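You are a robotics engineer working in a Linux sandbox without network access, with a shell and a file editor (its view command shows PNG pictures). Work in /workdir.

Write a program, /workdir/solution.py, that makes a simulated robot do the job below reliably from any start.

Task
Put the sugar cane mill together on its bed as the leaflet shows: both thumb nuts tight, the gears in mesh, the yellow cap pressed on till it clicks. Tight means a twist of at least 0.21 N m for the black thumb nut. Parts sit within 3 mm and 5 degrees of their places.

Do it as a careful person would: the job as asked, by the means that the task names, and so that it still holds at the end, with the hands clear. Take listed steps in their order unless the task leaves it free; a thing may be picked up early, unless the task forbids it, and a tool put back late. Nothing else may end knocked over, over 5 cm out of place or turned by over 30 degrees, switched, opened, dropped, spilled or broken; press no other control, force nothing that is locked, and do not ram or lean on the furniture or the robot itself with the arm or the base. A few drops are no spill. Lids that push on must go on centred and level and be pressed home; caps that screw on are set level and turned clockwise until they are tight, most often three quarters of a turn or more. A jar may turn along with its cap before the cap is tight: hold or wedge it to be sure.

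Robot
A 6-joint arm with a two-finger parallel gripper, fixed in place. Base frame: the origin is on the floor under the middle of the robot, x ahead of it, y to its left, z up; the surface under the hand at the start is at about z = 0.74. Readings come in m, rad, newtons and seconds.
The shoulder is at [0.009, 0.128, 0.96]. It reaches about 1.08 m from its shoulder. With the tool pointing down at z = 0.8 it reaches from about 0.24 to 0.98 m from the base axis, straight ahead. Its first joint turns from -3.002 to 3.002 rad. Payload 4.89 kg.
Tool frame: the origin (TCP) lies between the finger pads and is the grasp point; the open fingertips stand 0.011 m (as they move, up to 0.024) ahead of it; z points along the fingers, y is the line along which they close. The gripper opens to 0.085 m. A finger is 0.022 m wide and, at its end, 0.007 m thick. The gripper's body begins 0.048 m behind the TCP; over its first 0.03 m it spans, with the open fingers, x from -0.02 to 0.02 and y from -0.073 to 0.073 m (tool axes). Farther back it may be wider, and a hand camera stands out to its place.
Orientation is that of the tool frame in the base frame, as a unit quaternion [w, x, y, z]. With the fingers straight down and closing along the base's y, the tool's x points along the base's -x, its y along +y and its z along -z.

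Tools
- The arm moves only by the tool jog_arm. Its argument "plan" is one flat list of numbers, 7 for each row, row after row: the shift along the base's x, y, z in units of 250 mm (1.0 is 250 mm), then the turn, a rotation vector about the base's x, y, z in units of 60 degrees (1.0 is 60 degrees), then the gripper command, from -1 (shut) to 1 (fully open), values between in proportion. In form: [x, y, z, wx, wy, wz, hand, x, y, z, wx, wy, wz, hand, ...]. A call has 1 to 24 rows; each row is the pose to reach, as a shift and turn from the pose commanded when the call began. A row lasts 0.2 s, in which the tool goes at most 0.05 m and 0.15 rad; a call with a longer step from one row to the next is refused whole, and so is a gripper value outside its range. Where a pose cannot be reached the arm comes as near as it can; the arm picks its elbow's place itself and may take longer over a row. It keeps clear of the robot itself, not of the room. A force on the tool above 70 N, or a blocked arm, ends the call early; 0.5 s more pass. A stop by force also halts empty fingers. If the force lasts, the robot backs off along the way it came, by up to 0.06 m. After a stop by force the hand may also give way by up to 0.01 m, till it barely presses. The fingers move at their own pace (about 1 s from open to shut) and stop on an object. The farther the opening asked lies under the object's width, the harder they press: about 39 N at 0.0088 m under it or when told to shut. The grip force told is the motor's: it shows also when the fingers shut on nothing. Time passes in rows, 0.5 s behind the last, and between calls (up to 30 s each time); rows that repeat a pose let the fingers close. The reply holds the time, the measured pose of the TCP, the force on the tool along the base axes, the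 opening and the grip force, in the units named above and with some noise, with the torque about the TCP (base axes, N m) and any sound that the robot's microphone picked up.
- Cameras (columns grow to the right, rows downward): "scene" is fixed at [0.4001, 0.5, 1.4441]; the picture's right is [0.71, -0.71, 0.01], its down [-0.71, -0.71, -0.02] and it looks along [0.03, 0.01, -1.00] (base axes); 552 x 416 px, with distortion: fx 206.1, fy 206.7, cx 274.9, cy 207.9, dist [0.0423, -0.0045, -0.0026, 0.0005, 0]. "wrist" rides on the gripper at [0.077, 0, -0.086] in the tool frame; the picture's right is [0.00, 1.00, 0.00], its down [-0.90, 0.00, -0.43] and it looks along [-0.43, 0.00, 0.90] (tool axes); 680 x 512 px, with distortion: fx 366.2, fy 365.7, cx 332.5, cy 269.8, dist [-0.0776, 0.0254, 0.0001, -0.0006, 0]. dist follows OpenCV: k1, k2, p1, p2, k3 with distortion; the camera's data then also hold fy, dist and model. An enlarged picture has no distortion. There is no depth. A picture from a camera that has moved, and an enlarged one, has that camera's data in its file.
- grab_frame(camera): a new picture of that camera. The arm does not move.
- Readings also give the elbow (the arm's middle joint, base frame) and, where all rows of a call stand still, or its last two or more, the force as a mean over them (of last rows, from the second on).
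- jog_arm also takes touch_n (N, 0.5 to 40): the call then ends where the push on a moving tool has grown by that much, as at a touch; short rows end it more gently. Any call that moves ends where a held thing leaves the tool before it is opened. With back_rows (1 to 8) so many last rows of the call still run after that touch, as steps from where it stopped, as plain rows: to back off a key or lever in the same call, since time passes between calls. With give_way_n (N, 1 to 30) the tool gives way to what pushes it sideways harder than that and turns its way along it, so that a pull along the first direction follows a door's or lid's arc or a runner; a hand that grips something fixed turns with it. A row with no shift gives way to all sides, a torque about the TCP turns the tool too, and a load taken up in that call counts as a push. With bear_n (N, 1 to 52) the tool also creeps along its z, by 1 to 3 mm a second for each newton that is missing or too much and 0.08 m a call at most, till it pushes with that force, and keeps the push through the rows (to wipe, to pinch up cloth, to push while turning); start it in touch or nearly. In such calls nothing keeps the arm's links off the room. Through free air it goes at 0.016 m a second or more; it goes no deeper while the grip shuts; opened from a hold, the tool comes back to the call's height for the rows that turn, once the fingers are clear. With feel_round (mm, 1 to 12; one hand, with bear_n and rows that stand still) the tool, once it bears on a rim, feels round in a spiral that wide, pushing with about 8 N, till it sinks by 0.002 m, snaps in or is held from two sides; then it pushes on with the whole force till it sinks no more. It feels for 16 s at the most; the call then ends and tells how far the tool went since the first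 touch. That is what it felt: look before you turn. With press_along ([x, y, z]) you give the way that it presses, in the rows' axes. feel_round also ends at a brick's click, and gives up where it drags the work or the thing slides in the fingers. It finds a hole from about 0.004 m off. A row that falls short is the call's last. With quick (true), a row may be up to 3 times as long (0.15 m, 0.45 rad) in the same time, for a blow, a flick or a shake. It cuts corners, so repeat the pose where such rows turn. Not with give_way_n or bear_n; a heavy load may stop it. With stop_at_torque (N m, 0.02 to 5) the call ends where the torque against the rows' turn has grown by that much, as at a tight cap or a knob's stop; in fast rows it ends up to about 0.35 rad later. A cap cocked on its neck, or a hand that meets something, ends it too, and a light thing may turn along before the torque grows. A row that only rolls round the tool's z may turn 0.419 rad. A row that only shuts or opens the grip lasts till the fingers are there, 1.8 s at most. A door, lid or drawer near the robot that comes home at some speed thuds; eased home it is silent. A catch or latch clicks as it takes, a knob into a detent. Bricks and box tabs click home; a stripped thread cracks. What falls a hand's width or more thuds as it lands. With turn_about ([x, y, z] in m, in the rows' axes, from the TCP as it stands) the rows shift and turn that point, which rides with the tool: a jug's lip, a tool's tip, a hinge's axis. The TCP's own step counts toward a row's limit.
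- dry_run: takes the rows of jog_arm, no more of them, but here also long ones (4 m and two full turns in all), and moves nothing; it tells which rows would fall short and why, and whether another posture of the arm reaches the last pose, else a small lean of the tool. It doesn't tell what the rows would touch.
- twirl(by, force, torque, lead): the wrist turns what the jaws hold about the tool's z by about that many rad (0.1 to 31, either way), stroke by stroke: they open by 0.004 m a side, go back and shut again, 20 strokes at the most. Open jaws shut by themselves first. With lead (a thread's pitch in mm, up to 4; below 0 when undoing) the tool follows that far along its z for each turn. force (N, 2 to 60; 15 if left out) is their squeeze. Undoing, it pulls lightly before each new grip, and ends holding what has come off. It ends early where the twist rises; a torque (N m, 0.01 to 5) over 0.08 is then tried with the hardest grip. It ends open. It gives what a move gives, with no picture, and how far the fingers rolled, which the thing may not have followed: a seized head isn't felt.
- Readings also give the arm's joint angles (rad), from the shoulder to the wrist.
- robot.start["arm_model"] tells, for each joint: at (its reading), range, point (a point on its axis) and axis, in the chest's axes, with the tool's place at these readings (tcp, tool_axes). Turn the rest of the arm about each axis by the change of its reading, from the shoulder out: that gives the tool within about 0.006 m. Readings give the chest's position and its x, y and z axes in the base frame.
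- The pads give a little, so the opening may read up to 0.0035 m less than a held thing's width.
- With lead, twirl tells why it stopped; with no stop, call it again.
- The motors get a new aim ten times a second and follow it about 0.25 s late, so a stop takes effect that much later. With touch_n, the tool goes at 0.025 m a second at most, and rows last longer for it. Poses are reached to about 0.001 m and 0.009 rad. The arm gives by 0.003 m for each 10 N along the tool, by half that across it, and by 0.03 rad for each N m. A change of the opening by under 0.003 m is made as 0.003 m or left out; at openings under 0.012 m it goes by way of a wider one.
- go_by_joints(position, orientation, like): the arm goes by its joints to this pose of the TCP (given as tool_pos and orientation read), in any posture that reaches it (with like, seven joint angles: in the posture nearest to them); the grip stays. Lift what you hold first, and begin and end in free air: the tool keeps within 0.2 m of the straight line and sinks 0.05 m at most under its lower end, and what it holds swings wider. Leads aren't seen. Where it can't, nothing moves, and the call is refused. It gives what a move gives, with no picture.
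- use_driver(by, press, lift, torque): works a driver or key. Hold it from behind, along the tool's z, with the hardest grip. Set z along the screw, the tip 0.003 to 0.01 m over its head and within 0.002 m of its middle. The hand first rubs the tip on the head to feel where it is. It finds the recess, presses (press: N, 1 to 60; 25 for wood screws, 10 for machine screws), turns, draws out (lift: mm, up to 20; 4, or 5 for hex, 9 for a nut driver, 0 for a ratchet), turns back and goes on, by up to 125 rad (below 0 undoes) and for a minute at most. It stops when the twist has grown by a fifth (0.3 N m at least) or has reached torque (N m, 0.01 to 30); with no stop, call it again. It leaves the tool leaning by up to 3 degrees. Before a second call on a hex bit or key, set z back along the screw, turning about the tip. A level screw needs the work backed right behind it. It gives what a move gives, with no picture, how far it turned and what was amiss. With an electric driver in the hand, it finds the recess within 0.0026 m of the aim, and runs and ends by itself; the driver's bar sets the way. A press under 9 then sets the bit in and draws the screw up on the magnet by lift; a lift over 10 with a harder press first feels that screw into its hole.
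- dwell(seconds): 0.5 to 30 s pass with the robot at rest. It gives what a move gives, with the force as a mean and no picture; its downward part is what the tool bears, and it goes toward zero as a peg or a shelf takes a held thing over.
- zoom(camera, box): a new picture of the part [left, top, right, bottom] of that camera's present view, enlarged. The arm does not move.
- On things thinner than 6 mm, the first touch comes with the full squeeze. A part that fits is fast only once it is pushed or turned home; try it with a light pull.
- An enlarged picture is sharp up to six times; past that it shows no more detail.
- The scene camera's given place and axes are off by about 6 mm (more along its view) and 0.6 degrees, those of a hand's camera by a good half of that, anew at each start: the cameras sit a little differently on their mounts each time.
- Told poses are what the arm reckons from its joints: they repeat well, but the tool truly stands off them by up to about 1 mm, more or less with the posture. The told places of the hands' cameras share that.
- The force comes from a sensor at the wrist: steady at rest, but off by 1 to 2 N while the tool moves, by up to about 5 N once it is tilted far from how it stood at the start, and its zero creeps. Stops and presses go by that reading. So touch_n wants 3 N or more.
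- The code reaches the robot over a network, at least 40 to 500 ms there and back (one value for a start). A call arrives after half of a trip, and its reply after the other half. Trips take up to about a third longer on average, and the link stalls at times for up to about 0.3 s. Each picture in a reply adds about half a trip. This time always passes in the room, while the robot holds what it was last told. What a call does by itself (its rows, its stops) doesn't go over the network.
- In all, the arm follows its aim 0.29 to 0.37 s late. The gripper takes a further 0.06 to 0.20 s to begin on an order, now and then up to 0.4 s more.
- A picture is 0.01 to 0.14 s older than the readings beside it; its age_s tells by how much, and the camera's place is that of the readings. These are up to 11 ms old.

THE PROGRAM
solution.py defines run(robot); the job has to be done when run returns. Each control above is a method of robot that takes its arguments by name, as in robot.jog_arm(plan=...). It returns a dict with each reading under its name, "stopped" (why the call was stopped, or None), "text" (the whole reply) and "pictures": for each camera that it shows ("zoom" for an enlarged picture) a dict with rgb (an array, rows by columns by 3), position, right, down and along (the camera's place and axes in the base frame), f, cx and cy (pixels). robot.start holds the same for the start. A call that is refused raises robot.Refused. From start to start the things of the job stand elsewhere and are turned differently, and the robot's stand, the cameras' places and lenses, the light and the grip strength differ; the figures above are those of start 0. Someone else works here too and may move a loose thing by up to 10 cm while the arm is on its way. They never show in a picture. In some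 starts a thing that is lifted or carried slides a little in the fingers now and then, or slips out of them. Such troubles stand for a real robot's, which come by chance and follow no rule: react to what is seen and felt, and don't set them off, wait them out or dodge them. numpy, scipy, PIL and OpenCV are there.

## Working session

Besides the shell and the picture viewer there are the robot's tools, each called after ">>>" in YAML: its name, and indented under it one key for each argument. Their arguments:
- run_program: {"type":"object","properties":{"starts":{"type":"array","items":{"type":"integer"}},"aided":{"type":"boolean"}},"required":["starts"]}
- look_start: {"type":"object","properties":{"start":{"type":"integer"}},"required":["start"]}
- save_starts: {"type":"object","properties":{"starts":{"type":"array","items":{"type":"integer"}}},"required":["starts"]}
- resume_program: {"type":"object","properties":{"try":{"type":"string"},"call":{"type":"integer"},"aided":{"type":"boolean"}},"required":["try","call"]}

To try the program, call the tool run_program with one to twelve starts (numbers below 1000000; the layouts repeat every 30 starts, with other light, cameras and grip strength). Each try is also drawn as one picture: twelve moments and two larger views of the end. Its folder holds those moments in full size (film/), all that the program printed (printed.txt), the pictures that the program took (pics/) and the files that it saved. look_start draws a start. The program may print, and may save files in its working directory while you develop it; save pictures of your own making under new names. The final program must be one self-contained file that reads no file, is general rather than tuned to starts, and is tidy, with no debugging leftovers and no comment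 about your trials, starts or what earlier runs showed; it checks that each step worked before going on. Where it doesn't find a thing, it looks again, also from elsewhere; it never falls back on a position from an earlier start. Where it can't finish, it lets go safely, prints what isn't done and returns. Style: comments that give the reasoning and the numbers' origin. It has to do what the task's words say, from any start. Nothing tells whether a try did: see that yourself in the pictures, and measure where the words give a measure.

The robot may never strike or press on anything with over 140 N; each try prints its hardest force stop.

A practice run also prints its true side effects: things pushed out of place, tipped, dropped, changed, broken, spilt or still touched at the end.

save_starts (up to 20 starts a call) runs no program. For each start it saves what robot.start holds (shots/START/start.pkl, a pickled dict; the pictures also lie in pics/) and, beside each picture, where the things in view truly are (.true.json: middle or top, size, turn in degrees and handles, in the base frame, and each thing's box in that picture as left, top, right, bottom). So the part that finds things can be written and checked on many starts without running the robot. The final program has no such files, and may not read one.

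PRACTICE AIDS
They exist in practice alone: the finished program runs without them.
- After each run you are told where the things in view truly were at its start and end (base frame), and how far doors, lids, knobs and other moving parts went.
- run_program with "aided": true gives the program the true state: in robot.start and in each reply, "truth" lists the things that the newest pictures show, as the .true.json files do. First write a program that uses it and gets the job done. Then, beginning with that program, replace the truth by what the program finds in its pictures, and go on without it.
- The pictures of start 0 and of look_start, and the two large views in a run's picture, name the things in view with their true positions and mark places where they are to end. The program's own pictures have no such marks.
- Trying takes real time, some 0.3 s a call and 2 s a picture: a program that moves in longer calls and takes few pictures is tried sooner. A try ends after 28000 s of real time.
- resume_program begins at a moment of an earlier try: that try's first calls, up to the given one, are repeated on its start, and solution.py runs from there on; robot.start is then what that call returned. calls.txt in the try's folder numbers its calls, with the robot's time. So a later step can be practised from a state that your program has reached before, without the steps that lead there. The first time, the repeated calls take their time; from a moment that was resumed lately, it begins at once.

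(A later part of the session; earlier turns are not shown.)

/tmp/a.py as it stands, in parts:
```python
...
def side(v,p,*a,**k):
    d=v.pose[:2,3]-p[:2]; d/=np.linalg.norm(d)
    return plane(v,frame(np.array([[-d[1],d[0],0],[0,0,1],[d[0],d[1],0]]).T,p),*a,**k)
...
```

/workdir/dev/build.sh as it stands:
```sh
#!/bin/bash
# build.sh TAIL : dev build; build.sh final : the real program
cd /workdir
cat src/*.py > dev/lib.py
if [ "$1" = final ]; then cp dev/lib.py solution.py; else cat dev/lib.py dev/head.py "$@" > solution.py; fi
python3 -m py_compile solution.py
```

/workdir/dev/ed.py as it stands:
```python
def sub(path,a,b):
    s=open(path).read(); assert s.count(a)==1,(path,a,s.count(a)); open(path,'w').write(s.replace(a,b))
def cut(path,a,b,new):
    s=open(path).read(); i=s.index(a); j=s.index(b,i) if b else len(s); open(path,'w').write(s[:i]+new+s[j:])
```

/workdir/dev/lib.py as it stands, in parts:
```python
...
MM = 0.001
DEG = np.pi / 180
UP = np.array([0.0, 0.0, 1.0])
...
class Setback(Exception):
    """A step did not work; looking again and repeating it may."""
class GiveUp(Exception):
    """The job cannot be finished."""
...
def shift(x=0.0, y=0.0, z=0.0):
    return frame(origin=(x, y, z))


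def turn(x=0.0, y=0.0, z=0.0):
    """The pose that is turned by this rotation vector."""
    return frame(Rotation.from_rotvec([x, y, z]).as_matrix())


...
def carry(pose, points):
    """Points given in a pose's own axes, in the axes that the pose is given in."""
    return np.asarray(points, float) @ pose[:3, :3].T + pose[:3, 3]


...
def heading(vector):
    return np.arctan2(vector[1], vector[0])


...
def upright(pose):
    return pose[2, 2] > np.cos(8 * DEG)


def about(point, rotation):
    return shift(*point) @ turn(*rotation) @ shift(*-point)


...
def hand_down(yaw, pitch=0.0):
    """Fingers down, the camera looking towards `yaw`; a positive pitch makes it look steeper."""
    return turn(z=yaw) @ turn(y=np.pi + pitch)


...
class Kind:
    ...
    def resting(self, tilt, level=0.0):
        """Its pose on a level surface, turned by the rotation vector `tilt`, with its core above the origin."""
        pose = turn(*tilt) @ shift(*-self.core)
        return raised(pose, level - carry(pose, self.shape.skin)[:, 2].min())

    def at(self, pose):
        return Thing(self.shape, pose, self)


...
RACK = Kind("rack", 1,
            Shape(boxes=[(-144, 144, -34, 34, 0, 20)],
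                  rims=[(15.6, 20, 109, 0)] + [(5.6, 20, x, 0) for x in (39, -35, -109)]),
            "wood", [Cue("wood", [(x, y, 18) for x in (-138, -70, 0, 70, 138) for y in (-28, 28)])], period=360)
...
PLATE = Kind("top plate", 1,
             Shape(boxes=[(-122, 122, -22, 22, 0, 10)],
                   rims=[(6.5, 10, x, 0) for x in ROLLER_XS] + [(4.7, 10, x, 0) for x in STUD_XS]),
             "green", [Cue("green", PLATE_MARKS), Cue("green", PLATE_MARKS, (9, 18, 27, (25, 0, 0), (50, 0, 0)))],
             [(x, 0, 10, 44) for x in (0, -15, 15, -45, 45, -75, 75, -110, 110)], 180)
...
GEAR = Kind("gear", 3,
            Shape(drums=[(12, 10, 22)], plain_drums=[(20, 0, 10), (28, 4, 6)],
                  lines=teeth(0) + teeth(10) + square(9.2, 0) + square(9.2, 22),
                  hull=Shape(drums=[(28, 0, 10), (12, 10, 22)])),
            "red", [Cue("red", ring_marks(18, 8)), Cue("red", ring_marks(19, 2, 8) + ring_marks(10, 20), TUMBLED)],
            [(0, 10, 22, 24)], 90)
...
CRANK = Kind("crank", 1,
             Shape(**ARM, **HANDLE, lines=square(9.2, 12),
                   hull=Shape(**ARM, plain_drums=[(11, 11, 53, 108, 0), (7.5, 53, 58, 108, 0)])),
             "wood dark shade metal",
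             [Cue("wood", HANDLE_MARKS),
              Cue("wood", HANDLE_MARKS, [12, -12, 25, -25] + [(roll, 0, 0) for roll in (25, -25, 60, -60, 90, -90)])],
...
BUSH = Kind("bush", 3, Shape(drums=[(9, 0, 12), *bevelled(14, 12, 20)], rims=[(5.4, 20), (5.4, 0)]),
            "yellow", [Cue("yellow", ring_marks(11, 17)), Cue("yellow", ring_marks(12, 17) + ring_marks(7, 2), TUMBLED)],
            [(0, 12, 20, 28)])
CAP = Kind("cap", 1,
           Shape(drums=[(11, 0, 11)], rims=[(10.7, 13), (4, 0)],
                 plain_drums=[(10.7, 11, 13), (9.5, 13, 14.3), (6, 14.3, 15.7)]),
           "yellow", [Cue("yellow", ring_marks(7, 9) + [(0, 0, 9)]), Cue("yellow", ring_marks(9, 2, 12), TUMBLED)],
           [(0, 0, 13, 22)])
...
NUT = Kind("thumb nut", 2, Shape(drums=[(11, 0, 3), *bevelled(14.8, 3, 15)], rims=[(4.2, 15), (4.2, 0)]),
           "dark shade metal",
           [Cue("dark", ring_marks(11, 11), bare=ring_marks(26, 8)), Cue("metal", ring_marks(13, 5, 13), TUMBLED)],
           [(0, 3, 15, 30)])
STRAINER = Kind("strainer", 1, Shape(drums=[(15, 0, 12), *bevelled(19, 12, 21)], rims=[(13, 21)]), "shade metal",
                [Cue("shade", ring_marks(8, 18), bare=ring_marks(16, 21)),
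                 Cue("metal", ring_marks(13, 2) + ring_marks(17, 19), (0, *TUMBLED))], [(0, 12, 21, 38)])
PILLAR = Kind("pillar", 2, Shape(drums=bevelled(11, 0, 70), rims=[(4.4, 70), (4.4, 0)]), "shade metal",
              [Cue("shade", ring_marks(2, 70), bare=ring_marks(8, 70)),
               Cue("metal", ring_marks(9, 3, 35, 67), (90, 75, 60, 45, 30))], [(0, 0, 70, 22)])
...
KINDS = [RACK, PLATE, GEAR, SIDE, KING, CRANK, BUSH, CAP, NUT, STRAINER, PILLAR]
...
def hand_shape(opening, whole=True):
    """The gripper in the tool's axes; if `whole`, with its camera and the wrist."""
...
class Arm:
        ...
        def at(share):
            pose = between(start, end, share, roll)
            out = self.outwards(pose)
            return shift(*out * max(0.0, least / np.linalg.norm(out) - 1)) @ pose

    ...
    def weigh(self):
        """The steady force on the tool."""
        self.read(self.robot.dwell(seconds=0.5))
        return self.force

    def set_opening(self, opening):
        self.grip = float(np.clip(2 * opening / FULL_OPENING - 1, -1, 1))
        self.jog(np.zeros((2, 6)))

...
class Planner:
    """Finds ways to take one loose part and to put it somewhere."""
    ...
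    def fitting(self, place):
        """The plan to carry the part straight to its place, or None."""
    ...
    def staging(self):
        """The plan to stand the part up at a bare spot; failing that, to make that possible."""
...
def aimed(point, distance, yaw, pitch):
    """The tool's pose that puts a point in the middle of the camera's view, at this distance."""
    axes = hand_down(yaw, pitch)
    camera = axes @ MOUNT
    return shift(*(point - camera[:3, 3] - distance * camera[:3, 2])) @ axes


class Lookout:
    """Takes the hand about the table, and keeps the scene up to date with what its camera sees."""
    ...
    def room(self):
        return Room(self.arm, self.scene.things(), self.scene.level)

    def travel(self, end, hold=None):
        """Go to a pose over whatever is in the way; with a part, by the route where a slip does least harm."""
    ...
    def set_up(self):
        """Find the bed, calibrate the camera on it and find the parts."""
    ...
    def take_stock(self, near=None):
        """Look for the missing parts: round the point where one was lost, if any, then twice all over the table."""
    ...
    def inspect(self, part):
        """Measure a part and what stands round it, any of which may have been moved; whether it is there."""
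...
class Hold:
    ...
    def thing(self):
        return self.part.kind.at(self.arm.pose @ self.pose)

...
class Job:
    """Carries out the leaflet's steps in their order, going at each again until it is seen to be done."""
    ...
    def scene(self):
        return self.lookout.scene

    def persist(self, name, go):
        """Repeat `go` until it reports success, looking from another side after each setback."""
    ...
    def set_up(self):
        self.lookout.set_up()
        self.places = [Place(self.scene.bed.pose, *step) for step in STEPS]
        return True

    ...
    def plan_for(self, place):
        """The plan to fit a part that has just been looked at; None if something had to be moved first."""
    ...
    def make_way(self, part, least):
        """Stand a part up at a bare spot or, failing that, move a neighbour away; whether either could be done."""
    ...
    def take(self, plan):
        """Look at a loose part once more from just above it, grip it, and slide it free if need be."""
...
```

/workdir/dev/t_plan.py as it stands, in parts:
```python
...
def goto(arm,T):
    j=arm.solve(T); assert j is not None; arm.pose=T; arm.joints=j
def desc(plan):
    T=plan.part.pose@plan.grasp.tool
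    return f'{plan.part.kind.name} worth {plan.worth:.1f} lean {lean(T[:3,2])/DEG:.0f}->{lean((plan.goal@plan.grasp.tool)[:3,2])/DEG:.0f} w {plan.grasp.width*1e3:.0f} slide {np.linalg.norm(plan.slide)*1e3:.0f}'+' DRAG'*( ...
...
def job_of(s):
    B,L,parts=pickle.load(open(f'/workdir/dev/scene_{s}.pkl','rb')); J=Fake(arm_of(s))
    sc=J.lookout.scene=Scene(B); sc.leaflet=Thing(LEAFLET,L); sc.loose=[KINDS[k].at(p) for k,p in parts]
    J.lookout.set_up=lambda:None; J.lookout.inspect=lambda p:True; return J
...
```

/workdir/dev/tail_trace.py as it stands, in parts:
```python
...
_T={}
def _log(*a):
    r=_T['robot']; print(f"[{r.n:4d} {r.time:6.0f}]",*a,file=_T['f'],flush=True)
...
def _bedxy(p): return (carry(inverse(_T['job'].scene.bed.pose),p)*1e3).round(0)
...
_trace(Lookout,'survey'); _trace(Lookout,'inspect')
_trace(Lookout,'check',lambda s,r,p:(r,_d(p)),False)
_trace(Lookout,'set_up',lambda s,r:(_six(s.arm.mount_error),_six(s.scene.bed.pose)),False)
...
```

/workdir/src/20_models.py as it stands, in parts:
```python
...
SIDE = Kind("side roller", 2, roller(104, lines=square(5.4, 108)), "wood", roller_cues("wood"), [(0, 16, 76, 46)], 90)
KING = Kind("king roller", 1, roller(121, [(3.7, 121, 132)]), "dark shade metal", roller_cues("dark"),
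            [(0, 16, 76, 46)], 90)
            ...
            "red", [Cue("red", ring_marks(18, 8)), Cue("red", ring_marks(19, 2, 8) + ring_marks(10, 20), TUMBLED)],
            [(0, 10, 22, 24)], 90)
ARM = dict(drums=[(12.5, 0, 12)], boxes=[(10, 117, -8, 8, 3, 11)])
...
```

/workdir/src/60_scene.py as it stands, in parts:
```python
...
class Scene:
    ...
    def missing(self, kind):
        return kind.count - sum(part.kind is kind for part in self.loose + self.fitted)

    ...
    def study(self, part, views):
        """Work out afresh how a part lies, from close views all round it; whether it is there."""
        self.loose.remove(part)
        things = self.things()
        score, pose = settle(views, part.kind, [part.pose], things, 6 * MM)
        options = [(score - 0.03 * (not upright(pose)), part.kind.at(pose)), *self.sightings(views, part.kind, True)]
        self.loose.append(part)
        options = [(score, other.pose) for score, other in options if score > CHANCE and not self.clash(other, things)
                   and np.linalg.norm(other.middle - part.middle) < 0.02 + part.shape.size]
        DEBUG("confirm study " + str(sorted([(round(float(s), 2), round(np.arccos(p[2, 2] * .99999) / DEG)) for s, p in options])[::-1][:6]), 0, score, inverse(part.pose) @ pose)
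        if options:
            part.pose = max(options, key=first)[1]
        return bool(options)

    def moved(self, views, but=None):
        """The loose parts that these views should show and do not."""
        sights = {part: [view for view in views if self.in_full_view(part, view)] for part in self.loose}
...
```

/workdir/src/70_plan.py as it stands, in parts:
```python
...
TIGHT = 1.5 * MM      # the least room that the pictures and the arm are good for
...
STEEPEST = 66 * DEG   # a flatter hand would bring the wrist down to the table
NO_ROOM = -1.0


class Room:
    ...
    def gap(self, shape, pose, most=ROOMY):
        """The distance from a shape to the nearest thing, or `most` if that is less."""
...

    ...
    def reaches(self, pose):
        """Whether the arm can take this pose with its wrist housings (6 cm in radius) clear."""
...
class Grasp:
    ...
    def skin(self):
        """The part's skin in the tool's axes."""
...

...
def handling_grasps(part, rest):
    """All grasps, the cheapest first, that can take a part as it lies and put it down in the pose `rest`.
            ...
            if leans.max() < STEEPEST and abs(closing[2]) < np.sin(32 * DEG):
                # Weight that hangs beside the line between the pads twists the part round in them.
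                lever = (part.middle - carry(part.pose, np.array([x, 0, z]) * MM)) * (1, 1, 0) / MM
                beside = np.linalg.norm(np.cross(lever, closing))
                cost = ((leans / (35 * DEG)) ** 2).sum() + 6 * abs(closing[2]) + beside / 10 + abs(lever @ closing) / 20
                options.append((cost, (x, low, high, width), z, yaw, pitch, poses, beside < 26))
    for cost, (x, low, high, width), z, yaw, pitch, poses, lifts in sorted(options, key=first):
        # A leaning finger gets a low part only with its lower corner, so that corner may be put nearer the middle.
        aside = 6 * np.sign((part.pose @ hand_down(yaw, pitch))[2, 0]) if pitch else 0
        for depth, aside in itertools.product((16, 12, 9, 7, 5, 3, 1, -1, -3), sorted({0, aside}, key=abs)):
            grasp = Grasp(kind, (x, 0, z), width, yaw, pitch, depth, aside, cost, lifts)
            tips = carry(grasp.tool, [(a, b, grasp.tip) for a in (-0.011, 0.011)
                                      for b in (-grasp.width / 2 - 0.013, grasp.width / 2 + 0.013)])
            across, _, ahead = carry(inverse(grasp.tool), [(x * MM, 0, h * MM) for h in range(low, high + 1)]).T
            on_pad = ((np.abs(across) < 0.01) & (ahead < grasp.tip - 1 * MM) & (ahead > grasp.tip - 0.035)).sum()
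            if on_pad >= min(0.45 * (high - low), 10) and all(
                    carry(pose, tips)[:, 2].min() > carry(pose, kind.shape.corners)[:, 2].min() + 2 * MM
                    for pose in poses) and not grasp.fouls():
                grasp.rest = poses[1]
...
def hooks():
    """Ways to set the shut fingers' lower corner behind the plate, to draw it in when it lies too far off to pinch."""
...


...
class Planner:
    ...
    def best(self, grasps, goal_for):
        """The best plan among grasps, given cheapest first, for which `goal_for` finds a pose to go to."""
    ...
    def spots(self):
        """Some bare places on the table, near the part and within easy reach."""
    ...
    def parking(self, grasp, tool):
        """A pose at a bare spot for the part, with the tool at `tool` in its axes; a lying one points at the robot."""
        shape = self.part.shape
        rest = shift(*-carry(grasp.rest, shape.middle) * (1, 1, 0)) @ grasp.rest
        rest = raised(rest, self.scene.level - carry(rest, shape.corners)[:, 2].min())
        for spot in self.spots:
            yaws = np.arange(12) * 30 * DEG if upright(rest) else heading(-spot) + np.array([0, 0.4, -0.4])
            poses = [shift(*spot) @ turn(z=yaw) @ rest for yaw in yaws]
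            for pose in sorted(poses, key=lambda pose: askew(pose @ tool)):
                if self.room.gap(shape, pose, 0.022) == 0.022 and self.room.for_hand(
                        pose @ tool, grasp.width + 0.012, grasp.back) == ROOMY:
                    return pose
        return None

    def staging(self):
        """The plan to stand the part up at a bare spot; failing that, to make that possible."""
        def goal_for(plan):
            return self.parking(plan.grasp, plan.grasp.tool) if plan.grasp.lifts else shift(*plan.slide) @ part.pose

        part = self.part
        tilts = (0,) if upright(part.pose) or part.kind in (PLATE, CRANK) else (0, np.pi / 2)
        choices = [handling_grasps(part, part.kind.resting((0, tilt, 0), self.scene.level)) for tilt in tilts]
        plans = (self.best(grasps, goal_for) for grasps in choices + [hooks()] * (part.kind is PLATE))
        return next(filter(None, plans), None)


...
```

View /tmp/a.png

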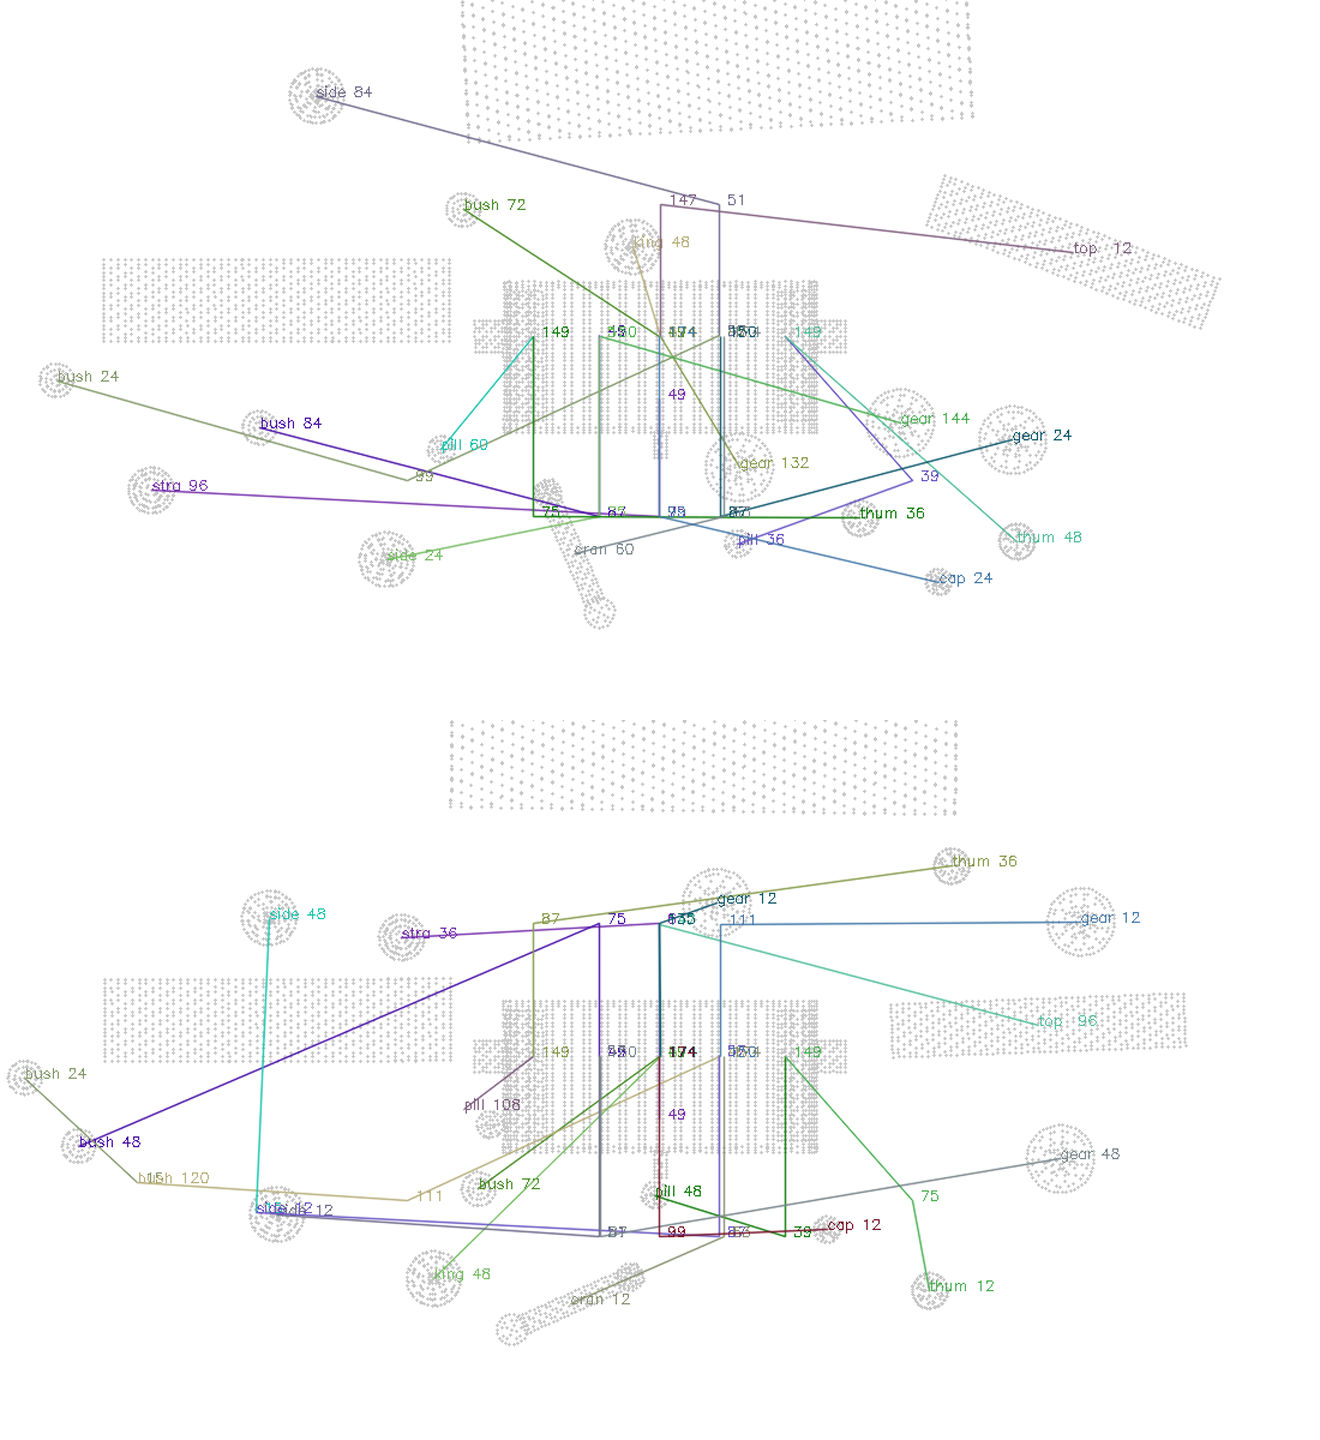

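```bash
cd /workdir/dev && cat > t_right.py <<'EOF'
from t_plan import *
from scipy.spatial import ConvexHull
def stable(kind):
    out=[]
    a=np.arange(0,181,1.); com=kind.shape.middle
    h=np.array([carry(kind.resting((0,t*DEG,0)),com)[2] for t in a])
    return [int(a[i]) for i in range(len(a)) if h[i]<=h[max(i-1,0)] and h[i]<=h[min(i+1,180)]]
J=job_of(3); sc=J.scene; J.set_up(); base=list(sc.loose)
for kind in [BUSH,CAP,NUT,STRAINER,GEAR,PILLAR,CRANK,PLATE]:
    tilts=[(0,t*DEG,0) for t in stable(kind) if t] if kind not in (CRANK,PLATE) else [(r*DEG,0,0) for r in (90,-90,180)]
    print(kind.name,np.round(np.array(tilts)/DEG).sum(1))
    place=[p for p in J.places if p.kind is kind][0]
    for tilt in tilts:
      for yaw in (0,1.5,3.1):
        sc.loose=[p for p in base if p.kind is RACK]
        part=kind.at(shift(*carry(sc.bed.pose,(.3,-.05,0))*(1,1,0))@turn(z=yaw)@kind.resting(tilt,sc.level)); sc.loose.append(part)
        goto(J.arm,aimed(part.middle,.28,heading(part.middle),0))
        t=time.time(); steps=[]
        for i in range(4):
            if Planner(J.arm,sc,part).fitting(place): steps.append('FIT'); break
            plan=Planner(J.arm,sc,part).staging()
            if not plan: steps.append('NONE'); break
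            steps.append(desc(plan)[len(kind.name):]); sc.loose.remove(part); part=kind.at(plan.goal); sc.loose.append(part)
        print('   ',round(sum(tilt)/DEG),yaw,round(time.time()-t),steps,flush=True)
EOF
OMP_NUM_THREADS=1 timeout 570 python3 -u t_right.py
```

```text
bush [ 68. 180.]
    68 0 0 [' worth 3.9 lean 38->30 w 28 slide 0', 'FIT']
    68 1.5 0 [' worth 3.9 lean 38->30 w 28 slide 0', 'FIT']
    68 3.1 0 [' worth 3.9 lean 38->30 w 28 slide 0', 'FIT']
    180 0 1 [' worth 2.3 lean 60->30 w 28 slide 0 lying', ' worth 2.5 lean 50->40 w 28 slide 0', 'FIT']
    180 1.5 1 [' worth 2.3 lean 60->30 w 28 slide 0 lying', ' worth 2.5 lean 50->40 w 28 slide 0', 'FIT']
    180 3.1 1 [' worth 2.3 lean 60->30 w 28 slide 0 lying', ' worth 2.5 lean 40->50 w 28 slide 0', 'FIT']
cap [ 90. 180.]
    90 0 2 [' worth 6.0 lean 0->0 w 22 slide 0 lying', ' worth 6.0 lean 0->0 w 22 slide 0 lying', ' worth 6.0 lean 0->0 w 22 slide 0 lying', ' worth 6.0 lean 0->0 w 22 slide 0 lying']
    90 1.5 2 [' worth 6.0 lean 0->0 w 22 slide 0 lying', ' worth 6.0 lean 0->0 w 22 slide 0 lying', ' worth 6.0 lean 0->0 w 22 slide 0 lying', ' worth 6.0 lean 0->0 w 22 slide 0 lying']
    90 3.1 2 [' worth 6.0 lean 0->0 w 22 slide 0 lying', ' worth 6.0 lean 0->0 w 22 slide 0 lying', ' worth 6.0 lean 0->0 w 22 slide 0 lying', ' worth 6.0 lean 0->0 w 22 slide 0 lying']
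    180 0 1 ['NONE']
    180 1.5 1 ['NONE']
    180 3.1 1 ['NONE']
thumb nut [ 90. 180.]
    90 0 1 [' worth 6.0 lean 0->0 w 30 slide 0 lying', ' worth 1.9 lean 50->40 w 30 slide 0', 'FIT']
    90 1.5 0 [' worth 2.3 lean 60->30 w 30 slide 0', 'FIT']
    90 3.1 0 [' worth 1.9 lean 40->50 w 30 slide 0', 'FIT']
    180 0 1 ['NONE']
    180 1.5 1 ['NONE']
    180 3.1 1 ['NONE']
strainer [ 72. 180.]
    72 0 0 [' worth 3.7 lean 32->40 w 38 slide 0', 'FIT']
    72 1.5 0 [' worth 3.7 lean 32->40 w 38 slide 0', 'FIT']
    72 3.1 0 [' worth 3.7 lean 32->40 w 38 slide 0', 'FIT']
    180 0 1 [' worth 2.3 lean 60->30 w 38 slide 0 lying', ' worth 2.5 lean 50->40 w 38 slide 0', 'FIT']
    180 1.5 1 [' worth 2.3 lean 60->30 w 38 slide 0 lying', ' worth 2.5 lean 50->40 w 38 slide 0', 'FIT']
    180 3.1 1 [' worth 2.3 lean 60->30 w 38 slide 0 lying', ' worth 2.5 lean 40->50 w 38 slide 0', 'FIT']
gear [180.]
    180 0 1 ['NONE']
    180 1.5 1 ['NONE']
    180 3.1 1 ['NONE']
pillar [ 90. 180.]
    90 0 0 [' worth 2.7 lean 50->40 w 22 slide 0', 'FIT']
    90 1.5 0 [' worth 2.7 lean 50->40 w 22 slide 0', 'FIT']
    90 3.1 0 [' worth 2.7 lean 40->50 w 22 slide 0', 'FIT']
    180 0 0 [' worth 2.7 lean 50->40 w 22 slide 0 lying', ' worth 2.7 lean 40->50 w 22 slide 0', 'FIT']
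    180 1.5 0 [' worth 2.7 lean 50->40 w 22 slide 0 lying', ' worth 2.7 lean 40->50 w 22 slide 0', 'FIT']
    180 3.1 0 [' worth 2.7 lean 50->40 w 22 slide 0 lying', ' worth 2.7 lean 40->50 w 22 slide 0', 'FIT']
crank [ 90. -90. 180.]
    90 0 0 [' worth -0.2 lean 50->40 w 22 slide 0', 'FIT']
    90 1.5 0 [' worth -0.2 lean 40->50 w 22 slide 0', 'FIT']
    90 3.1 0 [' worth -0.2 lean 50->40 w 22 slide 0', 'FIT']
    -90 0 0 [' worth -0.2 lean 50->40 w 22 slide 0', 'FIT']
    -90 1.5 0 [' worth -0.2 lean 40->50 w 22 slide 0', 'FIT']
    -90 3.1 0 [' worth -0.2 lean 50->40 w 22 slide 0', 'FIT']
    180 0 0 ['NONE']
    180 1.5 0 ['NONE']
    180 3.1 0 ['NONE']
top plate [ 90. -90. 180.]Traceback (most recent call last):
  File "/workdir/dev/t_right.py", line 21, in <module>
    plan=Planner(J.arm,sc,part).staging()
  File "/workdir/dev/lib.py", line 1469, in staging
    return next(filter(None, plans), None)
  File "/workdir/dev/lib.py", line 1468, in <genexpr>
    plans = (self.best(grasps, goal_for) for grasps in choices + [hooks()] * (part.kind is PLATE))
             ~~~~~~~~~^^^^^^^^^^^^^^^^^^
  File "/workdir/dev/lib.py", line 1416, in best
    plan = self.pick(grasp)
  File "/workdir/dev/lib.py", line 1391, in pick
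    gap = self.room.for_hand(tool, opening, grasp.back)
                                            ^^^^^^^^^^
    val = self.func(instance)
  File "/workdir/dev/lib.py", line 1275, in back
    return self.tip - z[(np.abs(x) < 0.015) & (np.abs(y) < self.width / 2 + 0.015)].min() + 0.015
                      ~~~~~~~~~~~~~~~~~~~~~~~~~~~~~~~~~~~~~~~~~~~~~~~~~~~~~~~~~~~~~~~~~^^
    return umr_minimum(a, axis, None, out, keepdims, initial, where)
ValueError: zero-size array to reduction operation minimum which has no identity
```

```bash
cd /workdir/dev && python3 - <<'EOF'
from ed import *
sub('../src/70_plan.py','''        tilts = (0,) if upright(part.pose) or part.kind in (PLATE, CRANK) else (0, np.pi / 2)
        choices = [handling_grasps(part, part.kind.resting((0, tilt, 0), self.scene.level)) for tilt in tilts]
        plans = (self.best(grasps, goal_for) for grasps in choices + [hooks()] * (part.kind is PLATE))
''','''        # A squat part need only be tipped past its balance: it rocks onto its base, or at worst onto its side.
        tilts = ((0,) if upright(part.pose) or part.kind in (PLATE, CRANK) else
                 (0, 90) if part.kind in (KING, SIDE, PILLAR) else (0, 20, 40, 60, 70, 90))
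        choices = [handling_grasps(part, part.kind.resting((0, tilt * DEG, 0), self.scene.level)) for tilt in tilts]
        plans = (self.best(grasps, goal_for) for grasps in choices + [hooks()] * (part.kind is PLATE))
''')
sub('../src/70_plan.py','''yaws = np.arange(12) * 30 * DEG if upright(rest) else heading(-spot) + np.array([0, 0.4, -0.4])''',
'''yaws = np.arange(12) * 30 * DEG if rest[2, 2] > 0.1 else heading(-spot) + np.array([0, 0.4, -0.4])''')
sub('../src/70_plan.py','''(np.abs(y) < self.width / 2 + 0.015)].min() + 0.015''','''(np.abs(y) < self.width / 2 + 0.015)].min(initial=self.tip) + 0.015''')
sub('../src/20_models.py','[(0, 10, 22, 24)], 90)','[(0, 10, 22, 24), (0, 0, 10, 55.5)], 90)')
sub('t_right.py',"    print(kind.name,","    if kind is GEAR: tilts+=[(0,143*DEG,0),(0,90*DEG,0),(0,25*DEG,0)]\n    print(kind.name,")
sub('t_right.py',"part=kind.at(plan.goal);","tl=np.arccos(min(1,plan.goal[2,2]))/DEG; steps[-1]+=f' tilt {tl:.0f}'; part=kind.at(plan.goal if tl<1 or tl>89 else shift(*plan.goal[:2,3])@turn(z=heading(plan.goal[:3,2]))@kind.resting((0,0 if tl<50 or kind is GEAR else np.pi/2,0),sc.level));")
EOF
./build.sh dev/tail_trace.py; OMP_NUM_THREADS=1 timeout 570 python3 -u t_right.py | sed 's/slide 0//g'
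```

```text
bush [ 68. 180.]
    68 0 0 [' worth 3.9 lean 38->30 w 28  tilt 0', 'FIT']
    68 1.5 0 [' worth 3.9 lean 38->30 w 28  tilt 0', 'FIT']
    68 3.1 0 [' worth 3.9 lean 38->30 w 28  tilt 0', 'FIT']
    180 0 2 [' worth 2.3 lean 60->30 w 28  lying tilt 90', ' worth 2.5 lean 50->40 w 28  tilt 0', 'FIT']
    180 1.5 2 [' worth 2.3 lean 60->30 w 28  lying tilt 90', ' worth 2.5 lean 50->40 w 28  tilt 0', 'FIT']
    180 3.1 2 [' worth 2.3 lean 60->30 w 28  lying tilt 90', ' worth 2.5 lean 40->50 w 28  tilt 0', 'FIT']
cap [ 90. 180.]
    90 0 0 [' worth 4.0 lean 30->40 w 22  lying tilt 20', 'FIT']
    90 1.5 0 [' worth 4.0 lean 30->40 w 22  lying tilt 20', 'FIT']
    90 3.1 0 [' worth 4.0 lean 40->30 w 22  lying tilt 20', 'FIT']
    180 0 2 ['NONE']
    180 1.5 2 ['NONE']
    180 3.1 2 ['NONE']
thumb nut [ 90. 180.]
    90 0 1 [' worth 4.0 lean 30->40 w 30  lying tilt 20', 'FIT']
    90 1.5 0 [' worth 2.3 lean 60->30 w 30  tilt 0', 'FIT']
    90 3.1 0 [' worth 1.9 lean 40->50 w 30  tilt 0', 'FIT']
    180 0 2 ['NONE']
    180 1.5 2 ['NONE']
    180 3.1 2 ['NONE']
strainer [ 72. 180.]
    72 0 0 [' worth 3.7 lean 32->40 w 38  tilt 0', 'FIT']
    72 1.5 0 [' worth 3.7 lean 32->40 w 38  tilt 0', 'FIT']
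    72 3.1 0 [' worth 3.7 lean 32->40 w 38  tilt 0', 'FIT']
    180 0 4 [' worth 2.3 lean 60->30 w 38  lying tilt 90', ' worth 2.5 lean 50->40 w 38  tilt 0', 'FIT']
    180 1.5 4 [' worth 2.3 lean 60->30 w 38  lying tilt 90', ' worth 2.5 lean 50->40 w 38  tilt 0', 'FIT']
    180 3.1 4 [' worth 2.3 lean 60->30 w 38  lying tilt 90', ' worth 2.5 lean 40->50 w 38  tilt 0', 'FIT']
gear [180. 143.  90.  25.]
    180 0 3 [' worth 1.0 lean 60->50 w 56  lying tilt 70', 'FIT']
    180 1.5 4 [' worth 1.0 lean 60->50 w 56  lying tilt 70', 'FIT']
    180 3.1 3 [' worth 1.0 lean 60->50 w 56  lying tilt 70', 'FIT']
    143 0 2 [' worth 3.1 lean 43->40 w 56  lying tilt 60', 'FIT']
    143 1.5 1 [' worth 1.5 lean 43->60 w 56  lying tilt 40', 'FIT']
    143 3.1 1 [' worth 1.5 lean 43->60 w 56  lying tilt 40', 'FIT']
    90 0 1 [' worth 3.9 lean 30->40 w 56  lying tilt 20', 'FIT']
    90 1.5 1 [' worth 3.9 lean 30->40 w 56  lying tilt 20', 'FIT']
    90 3.1 1 [' worth 3.9 lean 40->30 w 56  lying tilt 20', 'FIT']
    25 0 0 [' worth 5.7 lean 15->10 w 24  tilt 0', 'FIT']
    25 1.5 0 [' worth 5.7 lean 15->10 w 24  tilt 0', 'FIT']
    25 3.1 0 [' worth 5.7 lean 15->10 w 24  tilt 0', 'FIT']
pillar [ 90. 180.]
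    90 0 0 [' worth 2.7 lean 50->40 w 22  tilt 0', 'FIT']
    90 1.5 0 [' worth 2.7 lean 50->40 w 22  tilt 0', 'FIT']
    90 3.1 0 [' worth 2.7 lean 40->50 w 22  tilt 0', 'FIT']
    180 0 1 [' worth 2.7 lean 50->40 w 22  lying tilt 90', ' worth 2.7 lean 40->50 w 22  tilt 0', 'FIT']
    180 1.5 1 [' worth 2.7 lean 50->40 w 22  lying tilt 90', ' worth 2.7 lean 40->50 w 22  tilt 0', 'FIT']
    180 3.1 1 [' worth 2.7 lean 50->40 w 22  lying tilt 90', ' worth 2.7 lean 40->50 w 22  tilt 0', 'FIT']
crank [ 90. -90. 180.]
    90 0 0 [' worth -0.2 lean 50->40 w 22  tilt 0', 'FIT']
    90 1.5 0 [' worth -0.2 lean 40->50 w 22  tilt 0', 'FIT']
    90 3.1 0 [' worth -0.2 lean 50->40 w 22  tilt 0', 'FIT']
    -90 0 0 [' worth -0.2 lean 50->40 w 22  tilt 0', 'FIT']
    -90 1.5 0 [' worth -0.2 lean 40->50 w 22  tilt 0', 'FIT']
    -90 3.1 0 [' worth -0.2 lean 50->40 w 22  tilt 0', 'FIT']
    180 0 0 ['NONE']
    180 1.5 0 ['NONE']
    180 3.1 0 ['NONE']
top plate [ 90. -90. 180.]
    90 0 0 ['NONE']
    90 1.5 0 ['NONE']
    90 3.1 0 ['NONE']
    -90 0 0 ['NONE']
    -90 1.5 0 ['NONE']
    -90 3.1 0 ['NONE']
    180 0 0 ['NONE']
    180 1.5 0 ['NONE']
    180 3.1 0 ['NONE']
```

```bash
cd /workdir/dev && python3 - <<'EOF'
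from ed import *
sub('../src/70_plan.py','''        aside = 6 * np.sign((part.pose @ hand_down(yaw, pitch))[2, 0]) if pitch else 0
        for depth, aside in itertools.product((16, 12, 9, 7, 5, 3, 1, -1, -3), sorted({0, aside}, key=abs)):
''','''        upwards = np.sign((part.pose @ hand_down(yaw, pitch))[2, 0]) if pitch else 0
        for aside, depth in itertools.product(sorted({0, 6 * upwards, 9 * upwards}, key=abs), DEPTHS):
''')
sub('../src/70_plan.py','''NO_ROOM = -1.0
''','''NO_ROOM = -1.0
DEPTHS = (16, 12, 9, 7, 5, 3, 1, -1, -3)      # mm that the fingertips may reach past the point that they pinch
''')
sub('t_right.py',"[BUSH,CAP,NUT,STRAINER,GEAR,PILLAR,CRANK,PLATE]","[CAP,NUT]")
EOF
grep -n "itertools.product(sorted" -A12 ../src/70_plan.py; ./build.sh dev/tail_trace.py; OMP_NUM_THREADS=1 timeout 570 python3 -u t_right.py | sed 's/slide 0//g'
```

```text
167:        for aside, depth in itertools.product(sorted({0, 6 * upwards, 9 * upwards}, key=abs), DEPTHS):
168-            grasp = Grasp(kind, (x, 0, z), width, yaw, pitch, depth, aside, cost, lifts)
169-            tips = carry(grasp.tool, [(a, b, grasp.tip) for a in (-0.011, 0.011)
170-                                      for b in (-grasp.width / 2 - 0.013, grasp.width / 2 + 0.013)])
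171-            across, _, ahead = carry(inverse(grasp.tool), [(x * MM, 0, h * MM) for h in range(low, high + 1)]).T
172-            on_pad = ((np.abs(across) < 0.01) & (ahead < grasp.tip - 1 * MM) & (ahead > grasp.tip - 0.035)).sum()
173-            if on_pad >= min(0.45 * (high - low), 10) and all(
174-                    carry(pose, tips)[:, 2].min() > carry(pose, kind.shape.corners)[:, 2].min() + 2 * MM
175-                    for pose in poses) and not grasp.fouls():
176-                grasp.rest = poses[1]
177-                yield grasp
178-                break
179-
cap [ 90. 180.]
    90 0 1 [' worth 4.0 lean 30->40 w 22  lying tilt 20', 'FIT']
    90 1.5 1 [' worth 4.0 lean 30->40 w 22  lying tilt 20', 'FIT']
    90 3.1 1 [' worth 4.0 lean 40->30 w 22  lying tilt 20', 'FIT']
    180 0 3 [' worth 2.3 lean 60->30 w 22  lying tilt 90', ' worth 4.0 lean 30->40 w 22  lying tilt 20', 'FIT']
    180 1.5 3 [' worth 2.3 lean 60->30 w 22  lying tilt 90', ' worth 4.0 lean 30->40 w 22  lying tilt 20', 'FIT']
    180 3.1 3 [' worth 2.3 lean 60->30 w 22  lying tilt 90', ' worth 4.0 lean 30->40 w 22  lying tilt 20', 'FIT']
thumb nut [ 90. 180.]
    90 0 1 [' worth 4.0 lean 30->40 w 30  lying tilt 20', 'FIT']
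    90 1.5 0 [' worth 2.3 lean 60->30 w 30  tilt 0', 'FIT']
    90 3.1 0 [' worth 1.9 lean 40->50 w 30  tilt 0', 'FIT']
    180 0 2 [' worth 2.3 lean 60->30 w 30  lying tilt 90', ' worth 1.9 lean 50->40 w 30  tilt 0', 'FIT']
    180 1.5 2 [' worth 2.3 lean 60->30 w 30  lying tilt 90', ' worth 1.9 lean 50->40 w 30  tilt 0', 'FIT']
    180 3.1 2 [' worth 2.3 lean 60->30 w 30  lying tilt 90', ' worth 1.9 lean 50->40 w 30  tilt 0', 'FIT']
```

```bash
cd /workdir/dev && python3 - <<'EOF'
from ed import *
sub('../src/70_plan.py','for aside, depth in itertools.product(sorted({0, 6 * upwards, 9 * upwards}, key=abs), DEPTHS):','for depth, aside in itertools.product(DEPTHS, sorted({0, 6 * upwards, 9 * upwards}, key=abs)):')
sub('../src/60_scene.py','''            part.pose = max(options, key=first)[1]
''','''            part.pose = max(options, key=first)[1]
            # A pillar's ends are alike, and it is easiest to stand up by the one nearer to the robot.
            if part.kind is PILLAR and part.pose[:3, 2] @ (3 * UP - part.middle) < 0:
                part.pose = part.pose @ about(part.shape.middle, (np.pi, 0, 0))
''')
EOF
cat > tail_drop.py <<'EOF'
# ---- drop practice ----
NAMES={'brass bush':BUSH,'juice strainer':STRAINER,'pale side roller':SIDE,'dark king roller':KING,'spacer pillar':PILLAR,'green top plate':PLATE,'black thumb nut':NUT,'red gear':GEAR,'mill crank':CRANK,'yellow crank cap':CAP,'roller rack':RACK}
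LIMIT=_LIMIT_
def _truth(job,part):
    T=[t for t in job.robot.last.get('truth') or [] if NAMES.get(t['name']) is part.kind]
    if not T: return 'no truth'
    t=min(T,key=lambda t:np.linalg.norm(t['centre']-part.middle))
    return f"truth off {((part.middle-t['centre'])*1e3).round(1)} tilt {t['tilt']}"
_chk=Lookout.check
def _chk2(self,part,fallen=False):
    r=_chk(self,part,fallen); _log('        ',_truth(_T['job'],part)); return r
Lookout.check=_chk2
def _drop(job,rng,over_bed):
    arm,hold=job.arm,job.hold
    pl=Planner(arm,job.scene,hold.thing)
    spot=carry(job.scene.bed.pose,(rng.uniform(-.07,.07),rng.uniform(-.05,0),0)) if over_bed else pl.spots[0]+job.scene.level*UP
    for _ in range(50):
        tilt=rng.uniform(25,75)*DEG if hold.part.kind in (BUSH,CAP,NUT,STRAINER,GEAR) else rng.uniform(5,30)*DEG
        pose=hand_down(heading(spot)+rng.uniform(-1,1),-tilt)
        if hold.part.kind in (PLATE,CRANK): pose=hand_down(heading(spot)+rng.uniform(-1,1),0)@turn(x=tilt)
        th=hold.part.kind.at(pose@hold.pose); pose=shift(*(spot-th.middle)[:2],spot[2]+rng.uniform(.05,.10)-th.skin[:,2].min())@pose
        if job.lookout.room().reaches(pose) and job.lookout.room().gap(hand_shape(.06),pose,.02)==.02: break
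    job.lookout.travel(pose,hold)
    _log('=== DROP',hold.part.kind.name,'bed' if over_bed else 'table',round(tilt/DEG),_bedxy(hold.thing.middle))
    arm.set_opening(hold.grasp.width+.02); arm.weigh()
    raise Setback('dropped on purpose')
def _practice(job):
    job.persist('finding',job.set_up)
    rng=np.random.RandomState(int(job.scene.bed.pose[0,3]*1e3)+_SEED_)
    kinds=_KINDS_
    for i in rng.permutation(len(kinds)):
        kind=kinds[i]
        if job.robot.time>LIMIT: break
        place=[p for p in job.places if p.kind is kind][0]; st={}
        def go():
            if not st:
                plan=job.plan_for(place)
                if plan is None: return False
                st['t']=job.robot.time; job.take(plan); _drop(job,rng,rng.rand()<.3)
            if job.lost_at is not None:
                near,job.lost_at=job.lost_at,None; job.lookout.take_stock(near)
            if job.scene.missing(kind)>miss0:
                st['n']=st.get('n',0)+1; raise GiveUp('not found')
            mine=[p for p in job.scene.loose if p.kind is kind]; part=mine[-1]
            if not job.lookout.inspect(part): raise Setback('gone')
            if upright(part.pose) and Planner(job.arm,job.scene,part).fitting(place): return True
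            if not any(job.make_way(part,least) for least in (TIGHT,.2*MM)): raise GiveUp('no room')
        miss0=job.scene.missing(kind)
        try: job.persist(kind.name,go); print('RECOVERED',kind.name,round(job.robot.time-st['t'])); _log('=== RECOVERED',kind.name)
        except GiveUp as e:
            print('FAILED',kind.name,e); _log('=== FAILED',kind.name,e); kind.count-=job.scene.missing(kind)
Job.assemble=_practice
EOF
cat > mkdrop.sh <<'EOF'
#!/bin/bash
# mkdrop.sh LIMIT SEED KINDS
cd /workdir; sed "s/_LIMIT_/$1/; s/_SEED_/$2/; s/_KINDS_/$3/" dev/tail_drop.py > /tmp/tail_drop.py; dev/build.sh dev/tail_trace.py /tmp/tail_drop.py
EOF
chmod +x mkdrop.sh; sed -i "s/_trace(Lookout,'check',lambda s,r,p:/_trace(Lookout,'check',lambda s,r,p,*a:/" tail_trace.py; ./mkdrop.sh 550 0 "[PILLAR,BUSH,NUT,GEAR,CAP,STRAINER]"; OMP_NUM_THREADS=1 timeout 300 python3 -u t_right.py | sed 's/slide 0//g' | cut -c1-130
```

```text
cap [ 90. 180.]
    90 0 1 [' worth 4.0 lean 30->40 w 22  lying tilt 20', 'FIT']
    90 1.5 1 [' worth 4.0 lean 30->40 w 22  lying tilt 20', 'FIT']
    90 3.1 1 [' worth 4.0 lean 40->30 w 22  lying tilt 20', 'FIT']
    180 0 3 [' worth 2.3 lean 60->30 w 22  lying tilt 90', ' worth 4.0 lean 30->40 w 22  lying tilt 20', 'FIT']
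    180 1.5 3 [' worth 2.3 lean 60->30 w 22  lying tilt 90', ' worth 4.0 lean 30->40 w 22  lying tilt 20', 'FIT']
    180 3.1 3 [' worth 2.3 lean 60->30 w 22  lying tilt 90', ' worth 4.0 lean 30->40 w 22  lying tilt 20', 'FIT']
thumb nut [ 90. 180.]
    90 0 1 [' worth 4.0 lean 30->40 w 30  lying tilt 20', 'FIT']
    90 1.5 0 [' worth 2.3 lean 60->30 w 30  tilt 0', 'FIT']
    90 3.1 0 [' worth 1.9 lean 40->50 w 30  tilt 0', 'FIT']
    180 0 2 [' worth 2.3 lean 60->30 w 30  lying tilt 90', ' worth 1.9 lean 50->40 w 30  tilt 0', 'FIT']
    180 1.5 3 [' worth 2.3 lean 60->30 w 30  lying tilt 90', ' worth 1.9 lean 50->40 w 30  tilt 0', 'FIT']
    180 3.1 2 [' worth 2.3 lean 60->30 w 30  lying tilt 90', ' worth 1.9 lean 50->40 w 30  tilt 0', 'FIT']
```

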